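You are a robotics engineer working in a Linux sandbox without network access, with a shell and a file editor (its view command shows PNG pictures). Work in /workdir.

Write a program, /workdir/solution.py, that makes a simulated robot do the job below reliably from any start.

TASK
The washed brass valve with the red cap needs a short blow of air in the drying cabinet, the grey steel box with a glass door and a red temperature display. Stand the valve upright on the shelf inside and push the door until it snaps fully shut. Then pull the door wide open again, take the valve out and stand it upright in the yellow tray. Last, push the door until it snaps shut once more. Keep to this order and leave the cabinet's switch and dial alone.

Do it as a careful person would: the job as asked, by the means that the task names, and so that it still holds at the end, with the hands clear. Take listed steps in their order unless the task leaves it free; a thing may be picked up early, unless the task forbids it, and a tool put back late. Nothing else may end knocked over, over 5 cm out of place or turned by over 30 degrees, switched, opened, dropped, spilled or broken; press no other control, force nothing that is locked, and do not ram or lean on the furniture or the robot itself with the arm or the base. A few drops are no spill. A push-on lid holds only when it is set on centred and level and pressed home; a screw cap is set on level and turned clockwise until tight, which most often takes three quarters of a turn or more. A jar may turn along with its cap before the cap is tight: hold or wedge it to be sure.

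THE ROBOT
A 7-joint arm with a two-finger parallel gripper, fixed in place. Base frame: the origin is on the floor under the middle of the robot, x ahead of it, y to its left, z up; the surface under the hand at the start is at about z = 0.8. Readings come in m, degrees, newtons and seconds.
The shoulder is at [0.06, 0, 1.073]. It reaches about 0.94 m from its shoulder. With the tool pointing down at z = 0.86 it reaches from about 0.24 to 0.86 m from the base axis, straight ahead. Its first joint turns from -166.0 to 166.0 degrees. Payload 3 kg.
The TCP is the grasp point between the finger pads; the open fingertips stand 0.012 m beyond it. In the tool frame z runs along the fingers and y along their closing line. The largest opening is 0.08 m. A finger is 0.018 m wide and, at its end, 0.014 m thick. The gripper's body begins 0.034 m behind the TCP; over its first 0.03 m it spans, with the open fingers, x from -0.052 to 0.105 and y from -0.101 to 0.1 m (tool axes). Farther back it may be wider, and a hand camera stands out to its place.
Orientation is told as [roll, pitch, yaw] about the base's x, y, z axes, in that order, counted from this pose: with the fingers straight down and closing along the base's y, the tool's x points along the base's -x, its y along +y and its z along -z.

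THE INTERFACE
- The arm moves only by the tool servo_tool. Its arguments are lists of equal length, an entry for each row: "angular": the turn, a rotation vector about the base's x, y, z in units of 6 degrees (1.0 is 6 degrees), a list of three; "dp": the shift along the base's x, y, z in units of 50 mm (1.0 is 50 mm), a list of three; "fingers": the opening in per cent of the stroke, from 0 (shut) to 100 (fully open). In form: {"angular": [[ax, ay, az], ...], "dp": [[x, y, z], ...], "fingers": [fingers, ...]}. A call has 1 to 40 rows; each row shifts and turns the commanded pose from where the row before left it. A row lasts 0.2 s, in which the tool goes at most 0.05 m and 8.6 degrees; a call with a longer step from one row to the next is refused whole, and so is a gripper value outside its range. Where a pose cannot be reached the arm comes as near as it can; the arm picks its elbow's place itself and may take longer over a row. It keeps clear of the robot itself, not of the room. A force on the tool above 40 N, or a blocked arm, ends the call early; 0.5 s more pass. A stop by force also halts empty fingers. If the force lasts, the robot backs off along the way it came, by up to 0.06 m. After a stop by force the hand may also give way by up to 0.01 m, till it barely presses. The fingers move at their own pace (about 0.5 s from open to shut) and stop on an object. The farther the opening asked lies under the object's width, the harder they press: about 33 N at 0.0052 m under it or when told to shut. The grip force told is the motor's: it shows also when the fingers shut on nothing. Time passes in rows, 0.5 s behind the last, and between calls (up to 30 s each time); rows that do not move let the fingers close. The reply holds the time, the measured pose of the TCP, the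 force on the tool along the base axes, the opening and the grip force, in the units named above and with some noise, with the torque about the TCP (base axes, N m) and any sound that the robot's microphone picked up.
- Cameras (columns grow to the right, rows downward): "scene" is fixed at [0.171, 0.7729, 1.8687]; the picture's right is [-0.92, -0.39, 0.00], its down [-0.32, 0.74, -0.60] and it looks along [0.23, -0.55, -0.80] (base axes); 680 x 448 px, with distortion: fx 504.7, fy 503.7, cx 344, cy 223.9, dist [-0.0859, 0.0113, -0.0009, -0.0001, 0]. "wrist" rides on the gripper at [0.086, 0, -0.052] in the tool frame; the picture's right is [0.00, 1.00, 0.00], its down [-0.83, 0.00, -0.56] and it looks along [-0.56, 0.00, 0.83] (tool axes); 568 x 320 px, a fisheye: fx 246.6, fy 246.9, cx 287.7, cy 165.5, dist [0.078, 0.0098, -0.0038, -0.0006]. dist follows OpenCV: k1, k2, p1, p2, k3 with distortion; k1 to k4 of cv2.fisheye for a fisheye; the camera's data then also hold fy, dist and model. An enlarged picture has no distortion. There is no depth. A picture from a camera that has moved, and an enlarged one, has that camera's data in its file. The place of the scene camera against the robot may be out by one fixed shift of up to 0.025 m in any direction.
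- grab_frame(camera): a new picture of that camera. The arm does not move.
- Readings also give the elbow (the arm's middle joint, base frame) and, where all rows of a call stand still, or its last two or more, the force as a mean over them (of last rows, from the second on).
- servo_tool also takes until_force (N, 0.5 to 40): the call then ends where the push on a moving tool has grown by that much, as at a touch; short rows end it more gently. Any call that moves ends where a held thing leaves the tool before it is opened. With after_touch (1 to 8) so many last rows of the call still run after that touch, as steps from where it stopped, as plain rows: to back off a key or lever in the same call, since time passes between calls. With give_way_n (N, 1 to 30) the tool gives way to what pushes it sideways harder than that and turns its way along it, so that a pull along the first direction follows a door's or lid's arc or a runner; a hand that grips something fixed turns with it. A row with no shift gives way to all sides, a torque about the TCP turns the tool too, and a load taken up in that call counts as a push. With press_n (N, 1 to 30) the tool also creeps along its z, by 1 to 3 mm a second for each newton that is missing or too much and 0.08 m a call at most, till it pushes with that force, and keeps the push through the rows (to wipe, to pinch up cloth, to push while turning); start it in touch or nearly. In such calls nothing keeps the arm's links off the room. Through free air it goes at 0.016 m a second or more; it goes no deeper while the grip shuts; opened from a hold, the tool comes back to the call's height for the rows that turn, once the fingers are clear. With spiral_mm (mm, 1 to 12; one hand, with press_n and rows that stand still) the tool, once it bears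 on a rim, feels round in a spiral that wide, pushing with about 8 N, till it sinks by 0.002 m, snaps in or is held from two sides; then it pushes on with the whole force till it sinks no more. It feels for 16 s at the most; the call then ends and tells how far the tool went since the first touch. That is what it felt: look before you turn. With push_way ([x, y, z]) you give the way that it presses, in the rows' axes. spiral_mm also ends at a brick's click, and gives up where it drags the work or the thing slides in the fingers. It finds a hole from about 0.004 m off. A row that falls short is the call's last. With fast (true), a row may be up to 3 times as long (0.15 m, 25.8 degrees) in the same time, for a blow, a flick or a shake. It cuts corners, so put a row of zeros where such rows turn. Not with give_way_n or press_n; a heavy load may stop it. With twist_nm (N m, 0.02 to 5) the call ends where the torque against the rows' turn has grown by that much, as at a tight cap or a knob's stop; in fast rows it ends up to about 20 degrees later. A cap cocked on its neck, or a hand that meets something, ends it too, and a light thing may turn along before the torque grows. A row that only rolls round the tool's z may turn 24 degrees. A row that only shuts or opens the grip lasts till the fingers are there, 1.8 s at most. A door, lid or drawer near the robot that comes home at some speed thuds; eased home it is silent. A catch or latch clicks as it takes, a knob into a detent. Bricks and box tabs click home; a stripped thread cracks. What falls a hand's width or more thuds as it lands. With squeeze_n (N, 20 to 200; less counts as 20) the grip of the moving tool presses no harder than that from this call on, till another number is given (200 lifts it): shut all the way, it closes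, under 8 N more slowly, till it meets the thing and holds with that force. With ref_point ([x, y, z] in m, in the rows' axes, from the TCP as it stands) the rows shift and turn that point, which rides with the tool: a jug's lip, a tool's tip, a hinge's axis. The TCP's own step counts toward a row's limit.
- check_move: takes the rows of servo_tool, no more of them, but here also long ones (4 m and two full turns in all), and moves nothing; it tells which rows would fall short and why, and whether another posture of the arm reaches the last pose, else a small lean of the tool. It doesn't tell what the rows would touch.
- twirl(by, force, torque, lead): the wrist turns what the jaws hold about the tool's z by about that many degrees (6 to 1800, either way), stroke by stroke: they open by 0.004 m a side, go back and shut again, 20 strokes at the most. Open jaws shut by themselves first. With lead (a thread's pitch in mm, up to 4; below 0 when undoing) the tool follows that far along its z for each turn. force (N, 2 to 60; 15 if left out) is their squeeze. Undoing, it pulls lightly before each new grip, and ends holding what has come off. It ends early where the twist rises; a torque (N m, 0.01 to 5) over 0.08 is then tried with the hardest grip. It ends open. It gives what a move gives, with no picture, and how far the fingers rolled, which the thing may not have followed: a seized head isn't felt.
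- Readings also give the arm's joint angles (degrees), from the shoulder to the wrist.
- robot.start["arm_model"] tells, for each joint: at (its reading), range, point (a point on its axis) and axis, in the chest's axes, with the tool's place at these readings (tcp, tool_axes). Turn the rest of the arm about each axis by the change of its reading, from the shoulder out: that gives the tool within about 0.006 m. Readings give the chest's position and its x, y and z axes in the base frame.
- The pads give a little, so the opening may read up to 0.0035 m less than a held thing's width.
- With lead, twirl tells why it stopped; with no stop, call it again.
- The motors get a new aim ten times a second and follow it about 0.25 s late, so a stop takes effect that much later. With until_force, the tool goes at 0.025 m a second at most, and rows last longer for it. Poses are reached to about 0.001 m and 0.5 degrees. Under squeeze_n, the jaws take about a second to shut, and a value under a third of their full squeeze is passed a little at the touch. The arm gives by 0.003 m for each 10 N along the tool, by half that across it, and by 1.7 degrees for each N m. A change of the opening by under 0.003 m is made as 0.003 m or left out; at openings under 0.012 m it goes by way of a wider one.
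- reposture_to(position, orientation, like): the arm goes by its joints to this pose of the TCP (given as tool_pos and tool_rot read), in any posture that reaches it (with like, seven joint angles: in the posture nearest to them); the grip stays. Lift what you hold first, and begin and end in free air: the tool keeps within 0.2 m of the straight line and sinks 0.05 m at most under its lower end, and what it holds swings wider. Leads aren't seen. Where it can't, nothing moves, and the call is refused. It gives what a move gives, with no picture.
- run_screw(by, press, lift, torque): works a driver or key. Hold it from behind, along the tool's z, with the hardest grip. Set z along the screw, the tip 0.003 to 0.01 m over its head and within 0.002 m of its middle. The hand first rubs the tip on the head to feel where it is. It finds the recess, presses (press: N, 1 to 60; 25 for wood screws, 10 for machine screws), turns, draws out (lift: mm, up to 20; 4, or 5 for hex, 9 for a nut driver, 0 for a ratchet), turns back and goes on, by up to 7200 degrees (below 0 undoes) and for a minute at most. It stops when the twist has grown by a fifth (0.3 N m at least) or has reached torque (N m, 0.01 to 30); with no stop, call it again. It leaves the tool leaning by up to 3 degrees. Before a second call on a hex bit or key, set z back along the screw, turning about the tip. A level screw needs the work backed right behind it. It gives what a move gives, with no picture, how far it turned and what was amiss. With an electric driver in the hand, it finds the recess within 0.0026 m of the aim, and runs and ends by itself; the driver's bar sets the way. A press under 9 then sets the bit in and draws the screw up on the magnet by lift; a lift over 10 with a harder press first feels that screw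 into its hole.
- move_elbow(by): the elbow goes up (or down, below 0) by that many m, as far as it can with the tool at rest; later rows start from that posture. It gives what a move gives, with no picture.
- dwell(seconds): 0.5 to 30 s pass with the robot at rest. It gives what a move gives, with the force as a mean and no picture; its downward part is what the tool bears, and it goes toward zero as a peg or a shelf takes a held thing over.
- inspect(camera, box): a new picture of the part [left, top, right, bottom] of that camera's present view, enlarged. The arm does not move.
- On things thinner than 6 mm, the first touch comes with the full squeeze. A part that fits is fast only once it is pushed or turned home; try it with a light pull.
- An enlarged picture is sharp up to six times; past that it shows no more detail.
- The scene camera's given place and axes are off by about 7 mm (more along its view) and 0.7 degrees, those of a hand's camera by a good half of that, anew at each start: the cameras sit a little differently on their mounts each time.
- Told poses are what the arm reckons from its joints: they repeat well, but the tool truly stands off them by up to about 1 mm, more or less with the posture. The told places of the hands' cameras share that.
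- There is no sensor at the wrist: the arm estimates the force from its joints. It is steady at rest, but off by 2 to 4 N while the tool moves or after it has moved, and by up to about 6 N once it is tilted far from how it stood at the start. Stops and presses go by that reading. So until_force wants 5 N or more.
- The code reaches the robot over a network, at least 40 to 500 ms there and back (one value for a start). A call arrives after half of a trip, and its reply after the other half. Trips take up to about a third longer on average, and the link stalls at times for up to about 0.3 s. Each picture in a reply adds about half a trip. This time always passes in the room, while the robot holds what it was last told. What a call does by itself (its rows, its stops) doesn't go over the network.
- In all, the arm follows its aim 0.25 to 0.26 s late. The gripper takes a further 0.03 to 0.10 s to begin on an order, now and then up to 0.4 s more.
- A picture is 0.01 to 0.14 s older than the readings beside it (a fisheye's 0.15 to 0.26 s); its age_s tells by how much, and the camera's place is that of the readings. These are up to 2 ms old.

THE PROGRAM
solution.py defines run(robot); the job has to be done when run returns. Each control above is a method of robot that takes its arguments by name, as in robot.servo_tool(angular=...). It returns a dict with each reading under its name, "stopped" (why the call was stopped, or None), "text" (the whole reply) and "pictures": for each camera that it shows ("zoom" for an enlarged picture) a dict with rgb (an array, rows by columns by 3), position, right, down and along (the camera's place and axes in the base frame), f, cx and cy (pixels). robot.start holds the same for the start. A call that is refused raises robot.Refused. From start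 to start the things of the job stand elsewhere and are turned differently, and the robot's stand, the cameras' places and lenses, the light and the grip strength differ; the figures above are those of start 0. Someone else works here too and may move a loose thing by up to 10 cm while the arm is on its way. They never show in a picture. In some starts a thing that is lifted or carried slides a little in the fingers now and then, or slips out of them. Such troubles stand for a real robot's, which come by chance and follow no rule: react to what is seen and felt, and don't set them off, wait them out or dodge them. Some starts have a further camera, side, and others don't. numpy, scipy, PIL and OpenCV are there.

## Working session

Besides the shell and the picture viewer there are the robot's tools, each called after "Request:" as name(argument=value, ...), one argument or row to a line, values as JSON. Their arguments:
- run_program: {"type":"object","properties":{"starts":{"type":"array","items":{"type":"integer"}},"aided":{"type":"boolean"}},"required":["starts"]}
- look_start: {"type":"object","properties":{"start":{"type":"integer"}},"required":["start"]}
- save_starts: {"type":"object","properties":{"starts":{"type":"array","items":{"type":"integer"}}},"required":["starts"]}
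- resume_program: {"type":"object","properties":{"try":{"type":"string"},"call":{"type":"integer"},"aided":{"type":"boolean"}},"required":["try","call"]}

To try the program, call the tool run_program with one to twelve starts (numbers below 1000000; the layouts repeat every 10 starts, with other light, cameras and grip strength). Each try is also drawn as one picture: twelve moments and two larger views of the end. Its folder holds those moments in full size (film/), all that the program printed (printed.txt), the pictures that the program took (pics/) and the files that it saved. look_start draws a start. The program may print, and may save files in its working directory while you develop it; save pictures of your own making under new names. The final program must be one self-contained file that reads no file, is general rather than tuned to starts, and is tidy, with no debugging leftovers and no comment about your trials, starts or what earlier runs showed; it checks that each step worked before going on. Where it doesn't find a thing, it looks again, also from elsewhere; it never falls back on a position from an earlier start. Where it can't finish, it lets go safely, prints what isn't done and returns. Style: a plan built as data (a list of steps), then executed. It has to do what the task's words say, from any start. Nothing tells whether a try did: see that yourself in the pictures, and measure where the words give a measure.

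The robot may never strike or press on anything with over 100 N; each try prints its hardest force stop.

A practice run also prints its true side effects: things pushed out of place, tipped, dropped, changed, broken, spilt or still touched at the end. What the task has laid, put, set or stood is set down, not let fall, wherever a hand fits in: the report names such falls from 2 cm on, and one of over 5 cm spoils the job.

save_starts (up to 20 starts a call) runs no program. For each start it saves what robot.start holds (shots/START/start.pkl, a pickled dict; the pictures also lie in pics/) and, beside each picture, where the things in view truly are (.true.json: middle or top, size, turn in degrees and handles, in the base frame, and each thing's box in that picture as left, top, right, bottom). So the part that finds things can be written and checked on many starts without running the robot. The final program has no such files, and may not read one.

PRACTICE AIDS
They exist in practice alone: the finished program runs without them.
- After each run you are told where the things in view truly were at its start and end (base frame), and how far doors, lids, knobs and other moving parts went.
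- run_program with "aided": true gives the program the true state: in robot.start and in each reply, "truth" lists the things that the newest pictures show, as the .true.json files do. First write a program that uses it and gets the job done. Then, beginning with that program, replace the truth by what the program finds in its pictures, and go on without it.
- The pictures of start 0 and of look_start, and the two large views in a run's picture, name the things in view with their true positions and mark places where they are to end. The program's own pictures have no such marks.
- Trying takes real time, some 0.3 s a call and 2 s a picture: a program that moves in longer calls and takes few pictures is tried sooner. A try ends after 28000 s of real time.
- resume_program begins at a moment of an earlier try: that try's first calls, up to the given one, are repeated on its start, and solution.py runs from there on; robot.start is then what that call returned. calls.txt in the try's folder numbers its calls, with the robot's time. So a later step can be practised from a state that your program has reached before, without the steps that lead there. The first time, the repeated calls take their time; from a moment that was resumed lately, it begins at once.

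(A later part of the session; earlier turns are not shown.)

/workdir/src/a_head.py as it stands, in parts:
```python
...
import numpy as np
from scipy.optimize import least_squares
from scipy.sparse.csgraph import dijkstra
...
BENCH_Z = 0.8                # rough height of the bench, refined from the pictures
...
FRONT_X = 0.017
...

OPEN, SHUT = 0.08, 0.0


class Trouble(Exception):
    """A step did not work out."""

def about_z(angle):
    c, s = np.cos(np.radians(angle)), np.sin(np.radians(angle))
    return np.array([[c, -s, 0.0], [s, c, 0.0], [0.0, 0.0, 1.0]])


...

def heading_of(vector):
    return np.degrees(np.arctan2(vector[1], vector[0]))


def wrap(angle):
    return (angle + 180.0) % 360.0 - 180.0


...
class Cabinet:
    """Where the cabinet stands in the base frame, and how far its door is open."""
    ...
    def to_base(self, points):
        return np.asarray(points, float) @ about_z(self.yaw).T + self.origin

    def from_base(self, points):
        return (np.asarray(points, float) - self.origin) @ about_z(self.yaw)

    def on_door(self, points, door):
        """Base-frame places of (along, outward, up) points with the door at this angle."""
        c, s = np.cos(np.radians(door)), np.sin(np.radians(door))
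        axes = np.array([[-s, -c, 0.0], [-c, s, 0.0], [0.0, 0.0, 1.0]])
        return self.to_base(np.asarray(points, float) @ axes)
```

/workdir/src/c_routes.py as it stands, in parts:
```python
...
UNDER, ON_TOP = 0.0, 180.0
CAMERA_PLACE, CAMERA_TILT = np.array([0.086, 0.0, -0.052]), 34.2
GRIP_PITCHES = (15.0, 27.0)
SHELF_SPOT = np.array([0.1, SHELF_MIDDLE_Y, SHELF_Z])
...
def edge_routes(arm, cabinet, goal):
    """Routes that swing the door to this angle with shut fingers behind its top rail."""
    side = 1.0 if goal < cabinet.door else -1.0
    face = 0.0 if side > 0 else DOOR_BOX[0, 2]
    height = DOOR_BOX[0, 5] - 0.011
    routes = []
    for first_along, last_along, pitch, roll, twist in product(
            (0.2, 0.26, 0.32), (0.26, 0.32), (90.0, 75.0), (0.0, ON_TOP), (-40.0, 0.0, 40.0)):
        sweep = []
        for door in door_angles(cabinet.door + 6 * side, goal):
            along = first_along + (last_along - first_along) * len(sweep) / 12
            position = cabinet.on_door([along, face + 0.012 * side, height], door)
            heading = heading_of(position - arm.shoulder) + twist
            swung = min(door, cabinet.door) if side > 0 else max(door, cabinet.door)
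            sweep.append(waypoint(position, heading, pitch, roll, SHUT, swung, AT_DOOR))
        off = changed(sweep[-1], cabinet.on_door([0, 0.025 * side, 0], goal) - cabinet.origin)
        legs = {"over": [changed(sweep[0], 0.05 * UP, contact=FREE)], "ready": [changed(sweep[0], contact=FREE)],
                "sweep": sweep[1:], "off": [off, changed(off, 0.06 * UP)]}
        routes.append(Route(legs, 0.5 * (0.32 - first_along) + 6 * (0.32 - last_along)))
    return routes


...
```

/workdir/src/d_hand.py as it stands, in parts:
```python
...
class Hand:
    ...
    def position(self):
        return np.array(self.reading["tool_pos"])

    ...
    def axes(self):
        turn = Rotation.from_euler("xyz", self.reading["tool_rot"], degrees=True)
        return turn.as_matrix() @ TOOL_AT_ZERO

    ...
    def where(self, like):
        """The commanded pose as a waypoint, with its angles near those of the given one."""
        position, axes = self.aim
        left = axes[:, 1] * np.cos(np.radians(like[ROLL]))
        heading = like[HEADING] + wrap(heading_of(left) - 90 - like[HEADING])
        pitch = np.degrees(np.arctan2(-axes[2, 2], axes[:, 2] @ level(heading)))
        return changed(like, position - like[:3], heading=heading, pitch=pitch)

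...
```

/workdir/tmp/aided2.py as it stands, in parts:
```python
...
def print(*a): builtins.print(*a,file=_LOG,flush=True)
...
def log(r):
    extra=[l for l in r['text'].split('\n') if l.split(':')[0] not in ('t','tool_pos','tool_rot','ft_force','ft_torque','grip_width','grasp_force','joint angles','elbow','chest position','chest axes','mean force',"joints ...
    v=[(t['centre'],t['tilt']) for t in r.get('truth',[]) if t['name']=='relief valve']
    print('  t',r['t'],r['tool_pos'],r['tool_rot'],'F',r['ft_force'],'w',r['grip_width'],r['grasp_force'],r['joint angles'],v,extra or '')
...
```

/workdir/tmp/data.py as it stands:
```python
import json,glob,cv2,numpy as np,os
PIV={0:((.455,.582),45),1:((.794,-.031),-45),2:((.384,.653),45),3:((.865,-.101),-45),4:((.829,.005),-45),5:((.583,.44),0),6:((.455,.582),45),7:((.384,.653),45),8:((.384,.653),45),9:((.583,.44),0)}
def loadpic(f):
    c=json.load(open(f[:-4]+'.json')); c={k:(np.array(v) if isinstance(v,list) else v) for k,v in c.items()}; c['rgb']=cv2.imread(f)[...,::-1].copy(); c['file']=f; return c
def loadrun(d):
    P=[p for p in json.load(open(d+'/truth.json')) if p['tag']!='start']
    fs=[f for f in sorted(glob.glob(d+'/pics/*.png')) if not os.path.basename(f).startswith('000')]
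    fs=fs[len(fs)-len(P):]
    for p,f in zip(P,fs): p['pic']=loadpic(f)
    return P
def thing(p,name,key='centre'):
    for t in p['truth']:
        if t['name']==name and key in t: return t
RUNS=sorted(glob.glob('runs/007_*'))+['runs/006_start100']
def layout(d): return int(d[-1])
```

View /workdir/tmp/a.png

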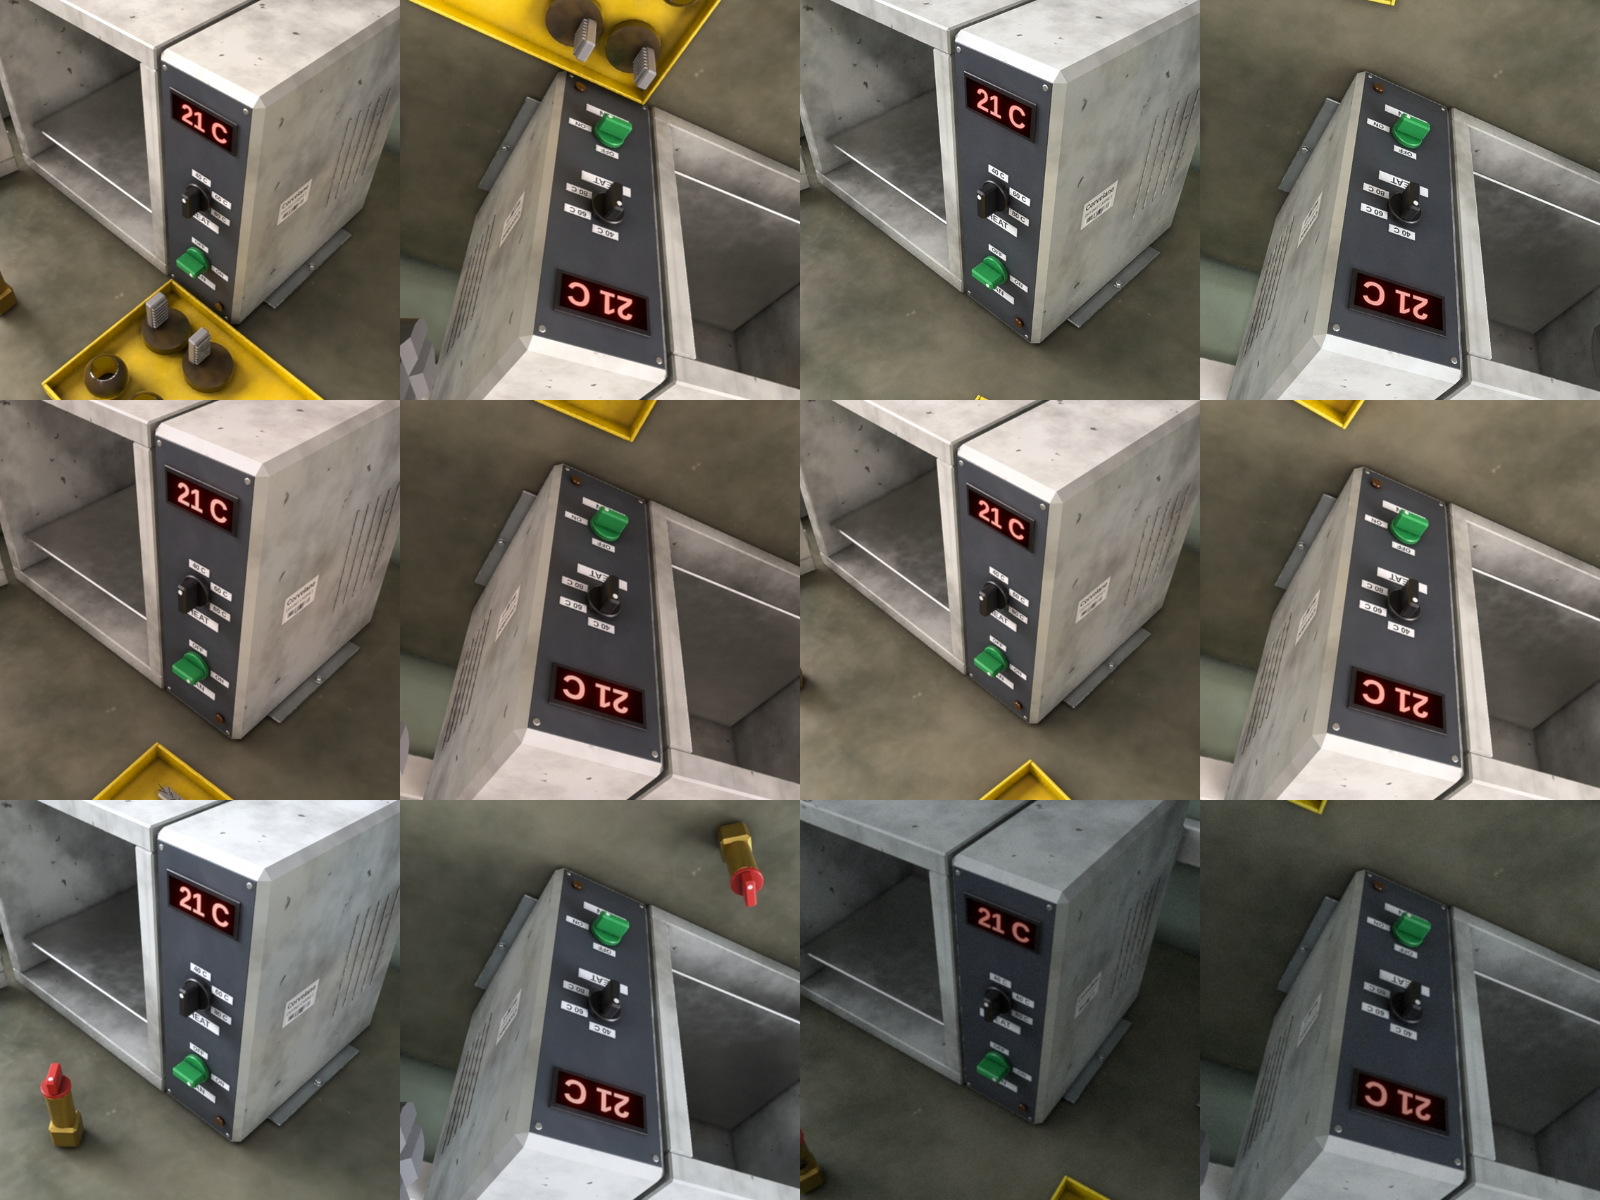

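```bash
cd /workdir && cat > src/e_see.py <<'E'
# ---------------------------------------------------------------- pictures

class Picture:
    """A picture of the hand's camera, taken with the fingers this far open.

    The mount is how far the camera sits off its told pose: a shift and a turn in its own axes.
    """

    def __init__(self, data, opening, mount):
        self.focal = np.array([data["f"], data.get("fy", data["f"])])
        self.centre = np.array([data["cx"], data["cy"]])
        self.fisheye = np.array(data["dist"]) if data.get("model") == "fisheye" else None
        self.told_position = np.array(data["position"])
        told = np.array([data["right"], data["down"], data["along"]]).T
        self.told_axes = Rotation.from_matrix(told).as_matrix()
        self.opening = opening
        self.remount(mount)
        rgb = cv2.GaussianBlur(data["rgb"].astype(np.float32) / 255, (0, 0), 0.7)
        self.size = np.array(rgb.shape[1::-1])
        self.grey = rgb.mean(2)
        self.redness = rgb[..., 0] - rgb[..., 1:].max(2)
        self.hue, self.saturation, self.value = cv2.split(cv2.cvtColor(rgb, cv2.COLOR_RGB2HSV))

    def remount(self, mount):
        self.mount = mount
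        self.position = self.told_position + self.told_axes @ mount[:3]
        self.axes = self.told_axes @ Rotation.from_rotvec(mount[3:]).as_matrix()

    def colour(self, hue, spread, saturation):
        """Which pixels have about this hue and at least this saturation."""
        near = np.abs(wrap(self.hue - hue)) < spread
        return (near & (self.saturation > saturation) & (self.value > 0.06)).astype(np.float32)

    def stretch(self, angle):
        return 1 + sum(k * angle ** (2 * n + 2) for n, k in enumerate(self.fisheye))

    def pixels(self, points):
        local = (points - self.position) @ self.axes
        if self.fisheye is None:
            scale = 1 / np.maximum(local[..., 2], 1e-6)
        else:
            aside = np.hypot(local[..., 0], local[..., 1]) + 1e-9
            angle = np.minimum(np.arctan2(aside, local[..., 2]), 1.5)
            scale = angle * self.stretch(angle) / aside
        return local[..., :2] * scale[..., None] * self.focal + self.centre

    def rays(self, pixels):
        flat = (np.asarray(pixels, float) - self.centre) / self.focal
        if self.fisheye is not None:
            angle = radius = np.linalg.norm(flat, axis=-1, keepdims=True) + 1e-9
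            for _ in range(8):
                angle = radius / self.stretch(angle)
            flat = flat * np.tan(angle) / radius
        return unit(np.concatenate([flat, np.ones_like(flat[..., :1])], -1)) @ self.axes.T

    def at_height(self, pixels, z):
        rays = self.rays(pixels)
        return self.position + rays * (z - self.position[2]) / np.minimum(rays[..., 2:], -0.05)

    def shows(self, points):
        """Which points lie inside the picture and are not hidden by the hand."""
        pixels = self.pixels(points)
        rays = unit(points - self.position) @ self.axes
        shown = (pixels > 1).all(-1) & (pixels < self.size - 2).all(-1) & (rays[..., 2] > 0.45)
        x, y, z = np.moveaxis(rays @ CAMERA_AXES.T, -1, 0)
        for face in (0.011, -0.011):
            far = (face - CAMERA_PLACE[0]) / np.minimum(x, -1e-3)
            out, ahead = np.abs(far * y) - self.opening / 2, CAMERA_PLACE[2] + far * z
            finger = (ahead < 0.018) & (out > -0.005) & (out < 0.028 - 0.45 * ahead)
            shown &= ~finger & (ahead > -0.026)
        return shown

    def sample(self, layer, points):
        """A layer's values where the points appear; NaN for those that do not show."""
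        pixels = self.pixels(points)
        values = map_coordinates(layer, [pixels[..., 1], pixels[..., 0]], order=1)
        return np.where(self.shows(points), values, np.nan)

    def blobs(self, mask, least=6):
        """The pixels of each connected part of a mask, largest first."""
        count, labels, stats, _ = cv2.connectedComponentsWithStats(mask.astype(np.uint8))
        large = [k for k in np.argsort(-stats[:, 4]) if k and stats[k, 4] >= least]
        return [np.argwhere(labels == k)[:, ::-1] for k in large[:25]]


def mean_of_seen(values, axis=-1):
    seen = np.isfinite(values)
    return np.where(seen, values, 0).sum(axis) / np.maximum(seen.sum(axis), 1)


def peak_near(scores, k):
    """Where between its neighbours the peak at this index lies, in steps."""
    if not 0 < k < len(scores) - 1:
        return 0.0
    a, b, c = scores[k - 1:k + 2]
    return 0.5 * (a - c) / min(a - 2 * b + c, -1e-9)


# ---------------------------------------------------------------- seeing the cabinet

# Patches on the cabinet's front, each painted over those before it: x, y0, y1, z0, z1, shade.
FRONT_PATCHES = np.array([
    (FRONT_X, -0.492, 0.0, 0.004, 0.36, 0.8),           # steel body
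    (FRONT_X, -0.335, -0.025, 0.026, 0.335, 0.4),       # opening
    (0.0155, -0.483, -0.370, 0.010, 0.351, 0.2),        # control panel
    (0.0145, -0.470, -0.383, 0.291, 0.328, 0.1),        # display
    (0.015, -0.440, -0.413, 0.2315, 0.2405, 1.0),       # labels
    (0.015, -0.469, -0.442, 0.2185, 0.2275, 1.0),
    (0.015, -0.469, -0.442, 0.1925, 0.2015, 1.0),
    (0.015, -0.454, -0.398, 0.168, 0.180, 1.0),
    (0.015, -0.440, -0.413, 0.1215, 0.1305, 1.0),
    (0.015, -0.4735, -0.4465, 0.0955, 0.105, 1.0),
    (0.015, -0.454, -0.398, 0.058, 0.070, 1.0),
])
SWITCH = np.array([0.002, -0.426, 0.1])
DIGITS = np.array([(0.015, y, z) for y in np.linspace(-0.458, -0.402, 10)
                   for z in np.linspace(0.3, 0.318, 4)])
PANEL_MIDDLE = np.array([0.0155, -0.426, 0.18])


def front_shade(points):
    shade = np.zeros(len(points))
    _, y, z = points.T
    for _, y0, y1, z0, z1, value in FRONT_PATCHES:
        shade[(y > y0) & (y < y1) & (z > z0) & (z < z1)] = value
    return shade


def spot_cabinet(picture):
    """Roughly where the cabinet stands, by its green switch under the red display, or None."""
    front = np.array([(FRONT_X, y, z) for y in np.arange(-0.488, 0, 0.006)
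                      for z in np.arange(0.015, 0.36, 0.02)])
    shade = front_shade(front)
    brightness = np.log(picture.grey + 0.02)
    red = cv2.dilate(picture.colour(0, 20, 0.4), np.ones((3, 3)))
    best, found = 0.45, None
    for blob in picture.blobs(picture.colour(140, 20, 0.55)):
        switch = picture.at_height(blob.mean(0), BENCH_Z + SWITCH[2])
        sight = switch - picture.position
        across = np.sqrt(len(blob)) / picture.focal[0] * np.linalg.norm(sight)
        if not 0.015 < across < 0.05 or np.linalg.norm(switch[:2]) > 1.2:
            continue
        for turn, nearer in product(np.arange(-80.0, 81, 2), (-0.015, 0.0, 0.015)):
            yaw = heading_of(sight) + turn
            cabinet = Cabinet(switch - nearer * unit(sight) - about_z(yaw) @ SWITCH, yaw)
            if mean_of_seen(picture.sample(red, cabinet.to_base(DIGITS))) < 0.5:
                continue
            values = picture.sample(brightness, cabinet.to_base(front))
            seen = np.isfinite(values)
            if seen.mean() > 0.6:
                score = np.corrcoef(values[seen], shade[seen])[0, 1]
                if score > best:
                    best, found = score, cabinet
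    return found


def front_edges():
    """Short pieces of the patches' edges: middle, half of the length, way to the light side."""
    pieces = []
    for x, y0, y1, z0, z1, _ in FRONT_PATCHES[1:]:
        corners = np.array([(x, y0, z0), (x, y1, z0), (x, y1, z1), (x, y0, z1), (x, y0, z0)])
        for a, b in zip(corners, corners[1:]):
            count = int(np.ceil(np.linalg.norm(b - a) / 0.03))
            normal = np.cross([1, 0, 0], unit(b - a))
            for middle in np.linspace(a, b, 2 * count + 1)[1::2]:
                dark, light = front_shade(middle + np.outer([-1e-3, 1e-3], normal))
                pieces.append((middle, 0.35 * (b - a) / count, np.sign(light - dark) * normal))
    return np.array(pieces).transpose(1, 0, 2)


def find_edges(picture, cabinet, reach):
    """The edge pieces that show within this reach, and the ray to each in the camera's axes."""
    middles, halves, normals = front_edges()
    offsets = np.linspace(-reach - 0.002, reach + 0.002, 41)
    points = (middles[:, None, None] + offsets[:, None, None] * normals[:, None, None]
              + np.linspace(-1, 1, 7)[:, None] * halves[:, None, None])
    profiles = picture.sample(picture.grey, cabinet.to_base(points)).mean(2)
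    pieces, places = [], []
    for piece, profile in enumerate(profiles):
        if np.isfinite(profile).all():
            slope = np.gradient(gaussian_filter1d(profile, 1.5))
            k = np.argmax(slope)
            rise = profile[k:k + 6].max() / (profile[max(k - 5, 0):k + 1].min() + 0.01)
            if 1 < k < len(offsets) - 2 and rise > 1.15:
                offset = offsets[k] + peak_near(slope, k) * (offsets[1] - offsets[0])
                pieces.append(piece)
                places.append(middles[piece] + offset * normals[piece])
    rays = unit(cabinet.to_base(np.reshape(places, (-1, 3))) - picture.position) @ picture.axes
    return middles[pieces], unit(halves[pieces]), rays


def fit_cabinet(pictures, cabinet):
    """The cabinet's exact place and the camera's mount, from the edges in several views."""
    def misses(state, edges):
        guess = Cabinet(state[:3], np.degrees(state[3]))
        parts = []
        for picture, (middles, ways, rays) in zip(pictures, edges):
            picture.remount(state[4:])
            planes = np.cross(guess.to_base(middles) - picture.position, ways @ about_z(guess.yaw).T)
            parts.append((unit(planes) * (rays @ picture.axes.T)).sum(1))
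        return np.concatenate(parts)

    def residuals(state, edges, scatter):
        scaled = misses(state, edges) / scatter
        tempered = np.sign(scaled) * np.sqrt(np.log1p(scaled ** 2))
        return np.r_[tempered, state[4:] / np.repeat([0.002, 0.004], 3), (state[2] - BENCH_Z) / 0.001]

    state = np.r_[cabinet.origin, np.radians(cabinet.yaw), np.zeros(6)]
    for reach in (0.02, 0.012, 0.008, 0.005, 0.003, 0.003):
        edges = [find_edges(picture, cabinet, reach) for picture in pictures]
        state = least_squares(residuals, state, x_scale=0.01, args=(edges, 0.5 * reach)).x
        cabinet = Cabinet(state[:3], np.degrees(state[3]))
    matched = (np.abs(misses(state, edges)) < 0.002).sum()
    return (cabinet, state[4:]) if matched > 25 * len(pictures) else (None, None)


# The outline of the door and of its window: pairs of (along, outward, up) points.
DOOR_LINES = np.array([
    [(0.08, out, z), (0.32, out, z)] for out in (0.0, -0.016) for z in (0.007, 0.04, 0.325, 0.355)
] + [[(along, out, 0.06), (along, out, 0.31)] for out in (0.0, -0.016) for along in (0.325, 0.359)])


def measure_door(picture, cabinet):
    """The angle at which the door's outline fits the picture best, or None."""
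    angles = np.arange(-2.0, 113, 0.5)
    lines = np.linspace(DOOR_LINES[:, 0], DOOR_LINES[:, 1], 33, axis=1)
    points = np.array([cabinet.on_door(lines, angle) for angle in angles])
    brightness = np.log(cv2.GaussianBlur(picture.grey, (0, 0), 0.8) + 0.02)
    down, right = (picture.sample(slope, points) for slope in np.gradient(brightness))
    ways = unit(np.gradient(picture.pixels(points), axis=2))
    across = (down * ways[..., 0] - right * ways[..., 1]).reshape(len(angles), -1, 11)
    along = (down * ways[..., 1] + right * ways[..., 0]).reshape(len(angles), -1, 11)
    crisp = np.maximum(np.abs(mean_of_seen(across)) - 2 * mean_of_seen(np.abs(along)), 0)
    scores = gaussian_filter1d(np.tanh(crisp / 0.08).sum(1), 1.5) / crisp.shape[1]
    return angles, scores


E
python3 - <<'E'
s=open('/workdir/src/a_head.py').read()
s=s.replace("from scipy.optimize","from scipy.ndimage import gaussian_filter1d, map_coordinates\nfrom scipy.optimize")
s=s.replace("def heading_of(","def unit(vectors):\n    return vectors / (np.linalg.norm(vectors, axis=-1, keepdims=True) + 1e-12)\n\n\ndef heading_of(")
s=s.replace("OPEN, SHUT = 0.08, 0.0\n","""OPEN, SHUT = 0.08, 0.0
# The hand's camera in the tool frame: its place, and its right, down and along as columns.
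CAMERA_PLACE = np.array([0.086, 0.0, -0.052])
CAMERA_AXES = np.array([[0.0, -0.826, -0.563], [1.0, 0.0, 0.0], [0.0, -0.563, 0.826]])
""")
open('/workdir/src/a_head.py','w').write(s)
s=open('/workdir/src/c_routes.py').read()
s=s.replace("CAMERA_PLACE, CAMERA_TILT = np.array([0.086, 0.0, -0.052]), 34.2\n","CAMERA_TILT = 34.2\n")
open('/workdir/src/c_routes.py','w').write(s)
E
cat > tmp/v1.py <<'E'
import sys,time,pickle; sys.path.insert(0,'tmp')
from data import *
for f in('a_head','e_see'): exec(open(f'src/{f}.py').read())
np.set_printoptions(precision=1,suppress=True,linewidth=170)
M={}; plot=np.full((1100,1200,3),255,np.uint8)
for n,d in enumerate(RUNS):
    o,yaw=PIV[layout(d)]; T=Cabinet(np.array([*o,.8]),yaw); P=loadrun(d)
    err=lambda c:None if c is None else np.r_[T.from_base(c.origin)*1000,wrap(c.yaw-yaw),T.from_base(c.to_base(SWITCH))[:2]*1000-SWITCH[:2]*1000]
    G={p['tag']:Picture(p['pic'],p['width'],np.zeros(6)) for p in P[:7]}
    t=time.time(); cs=[spot_cabinet(G[k]) for k in('survey','top','right','left')]; print(d[-3:],*[err(c) for c in cs],'%.1f'%(time.time()-t))
    c=[c for c in cs if c is not None][0]; t=time.time()
    c,m=fit_cabinet([G[k] for k in G if k!='survey'],c); print('     fit',err(c),None if m is None else m*1000,'%.1f'%(time.time()-t)); M[d]=(c,m)
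    out=[]
    for p in P:
        if p['tag'] in('left','door0','ajar','door100','top','right') and c:
            a,s=measure_door(Picture(p['pic'],p['width'],m),c); tr=thing(p,'dryer door'); k=s.argmax()
            out.append('%s %s: %.1f %.2f/%.2f'%(p['tag'],tr and tr['now'],a[k],s[k],s[np.abs(a-a[k])>8].max()))
    print('     ',' | '.join(out))
pickle.dump({d:(c.origin,c.yaw,m) for d,(c,m) in M.items()},open('tmp/fits.pkl','wb'))
E
python3 tmp/v1.py
```

```text
101 [16.9  4.2 -0.  -1.4  6.5  4.3] [-0.7  0.9  0.   0.2  1.   0.9] [11.7  3.3  0.  -0.5  7.8  3.3] [20.9  0.6  0.  -1.7  8.4  0.7] 0.6
     fit [ 4.8  2.8 -1.9 -0.5  1.3  2.8] [ 1.  -1.4  0.8  3.  -2.7 -2.6] 1.1
      top 100.0: 100.0 0.71/0.54 | right 100.0: 98.0 0.72/0.42 | left 100.0: 98.5 0.37/0.32
102 [16.3 -3.5  0.  -1.   9.1 -3.5] [14.7  3.6  0.  -1.7  2.4  3.7] [13.1 -0.5  0.  -0.9  6.6 -0.4] [ 42.6  -6.8 -10.6  -4.   12.8  -5.9] 0.8
     fit [ 3.   2.1 -1.7 -0.2  1.7  2.1] [  5.5   1.4   0.5   4.6  -5.4 -10.1] 1.0
      top 100.0: 98.0 0.79/0.41 | right 100.0: 97.5 0.76/0.44 | left 100.0: 98.5 0.35/0.31 | door0 -0.0: 1.0 0.33/0.13 | ajar 23.9: 22.0 0.48/0.21 | door100 101.1: 99.5 0.49/0.30
103 [ 19.4  -9.5 -10.5  -1.2  10.7  -9.4] [-4.2  2.  10.8  0.5 -0.7  2.1] [ 8.2 -6.4  0.  -1.1 -0.1 -6.3] [ 39.6  -8.3 -10.6  -4.6   5.8  -7.1] 0.6
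     fit [ 3.5  0.2 -1.4 -0.5  0.2  0.2] [ 2.4  3.2  3.7 -2.6  0.5  1. ] 1.1
      top 100.0: 98.5 0.72/0.47 | right 100.0: 98.0 0.69/0.38 | left 100.0: 99.0 0.32/0.31
104 [ 0.2 -4.3 -0.   0.9  6.6 -4.3] [-0.7  5.8  0.   0.5  2.6  5.9] [-2.  -3.4 -0.   0.8  4.2 -3.3] [ 6.8 -4.   0.  -0.4  3.6 -4. ] 0.6
     fit [ 3.7  0.9 -0.4 -0.4  0.5  0.9] [ 3.1  0.3  2.9 -0.2 -0.2  3.8] 1.0
      top 100.0: 99.0 0.77/0.53 | right 100.0: 98.0 0.76/0.49 | left 100.0: 99.0 0.38/0.31 | door0 -0.0: 1.0 0.34/0.13 | ajar 24.0: 24.0 0.53/0.22 | door100 101.0: 100.0 0.52/0.30 | door0 -0.0: 1.0 0.33/0.14
105 [11.2 -0.5  0.  -0.9  4.3 -0.5] [-5.1  3.5  0.   0.6 -0.4  3.5] [ 6.5 -1.   0.  -0.6  2.2 -1. ] [17.6 -0.1  0.  -2.1  2.2  0.2] 0.7
     fit [ 1.4  1.5 -1.9 -0.1  0.5  1.5] [-0.7  1.2  0.5  3.5  4.5 -4.8] 1.0
      top 100.0: 98.5 0.75/0.49 | right 100.0: 97.5 0.75/0.47 | left 100.0: 99.5 0.40/0.31 | door0 -0.0: 1.0 0.35/0.13 | ajar 24.0: 23.5 0.49/0.20 | door100 101.0: 99.5 0.50/0.30
106 [36.8 -7.3 -9.9 -2.1 21.4 -7.1] [ 0.9 -4.9 11.6 -1.1 -7.3 -4.8] [ 9.5  1.4  0.  -0.5  5.6  1.4] [22.4 -3.4  0.  -2.   7.4 -3.2] 0.8
     fit [ 2.  -0.8  0.3 -0.6 -2.3 -0.8] [ 0.1  1.7  3.   7.1 -1.7  0.4] 1.1
      top 100.0: 99.0 0.75/0.52 | right 100.0: 98.0 0.70/0.40 | left 100.0: 98.5 0.37/0.30 | door0 -0.0: 1.0 0.32/0.13 | ajar 24.1: 23.5 0.57/0.20 | door100 101.1: 99.0 0.45/0.29 | door0 -0.0: 2.0 0.33/0.13
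107 [16.  -0.9  0.  -0.7 11.1 -0.9] [-1.3 -1.9  0.   0.1 -0.6 -1.9] [15.2  0.  -0.  -0.9  8.7  0. ] [ 63.6 -14.  -10.5  -6.2  17.9 -11.7] 1.1
     fit [ 2.7 -0.6 -1.1 -0.2  1.1 -0.6] [0.4 0.9 5.7 7.5 0.7 0. ] 0.9
      top 100.0: 98.0 0.69/0.34 | right 100.0: 97.0 0.66/0.40 | left 100.0: 99.0 0.31/0.31 | door0 -0.0: 0.5 0.34/0.14 | ajar 24.0: 24.5 0.50/0.21 | door100 101.2: 100.0 0.45/0.30 | door0 -0.0: 0.5 0.33/0.12
108 [ 9.1  2.   0.  -0.3  6.9  2. ] [14.2  1.1  0.  -0.6  9.9  1.1] [ 9.3 -1.7  0.  -0.7  3.9 -1.7] [ 25.1  -2.6 -10.6  -1.6  13.   -2.5] 0.7
     fit [ 7.7 -0.  -3.1 -0.5  4.1 -0. ] [ 1.5  1.  -0.5 -0.2 -4.2 -5.6] 1.0
      top 100.0: 98.0 0.81/0.39 | right 100.0: 97.0 0.76/0.42 | left 100.0: 99.0 0.41/0.30 | door0 -0.0: 1.5 0.34/0.13 | ajar 23.8: 25.0 0.52/0.21 | door100 100.9: 99.5 0.52/0.26 | door0 -0.0: 1.0 0.31/0.14
109 [-11.9  -2.3   0.    0.7  -6.9  -2.2] [10.5  0.6 10.8 -0.4  7.4  0.6] [-16.1  -5.8   0.    1.3  -6.6  -5.6] [ 18.3  -1.6 -10.6  -2.    3.6  -1.4] 0.7
     fit [ 3.7 -0.  -2.  -0.4  0.8 -0. ] [ 3.1  8.4  3.9  0.  -7.2  9.4] 1.0
      top 100.0: 98.0 0.71/0.41 | right 100.0: 97.5 0.72/0.43 | left 100.0: 99.5 0.37/0.32 | door0 -0.0: 0.5 0.32/0.14 | ajar 24.1: 24.0 0.51/0.19 | door100 101.2: 100.0 0.47/0.28
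110 [ 3.8  7.8  0.  -1.1 -4.3  7.9] [-0.3  1.3 11.4  0.6  4.5  1.4] [-7.3 -2.8 -0.  -0.1 -8.2 -2.8] [-2.   3.5  0.   0.  -1.9  3.5] 0.6
     fit [ 4.7  0.3 -0.9 -0.7 -0.2  0.3] [ 1.2  5.7  5.8 -2.2 -4.5 10.3] 1.0
      top 100.0: 99.0 0.74/0.51 | right 100.0: 97.5 0.69/0.44 | left 100.0: 99.0 0.37/0.31 | door0 -0.0: 1.5 0.34/0.12 | ajar 23.8: 23.0 0.54/0.20 | door100 101.1: 100.0 0.53/0.28
100 [18.  -0.9  0.  -1.7  5.6 -0.8] [ 5.3  1.2 11.5 -0.9 -1.   1.2] [13.3 -0.5  0.  -0.9  6.9 -0.5] [ 42.4  -7.9 -10.6  -4.   12.5  -6.9] 0.5
     fit [ 2.2  2.2 -0.6  0.   2.4  2.2] [ 3.   1.4  2.3  1.5 -0.6 -6.9] 1.0
      top 100.0: 98.0 0.79/0.48 | right 100.0: 97.0 0.69/0.39 | left 100.0: 98.5 0.34/0.31 | door0 -0.0: 0.5 0.30/0.14 | ajar 23.9: 23.5 0.49/0.21 | door100 101.2: 99.5 0.46/0.32
```

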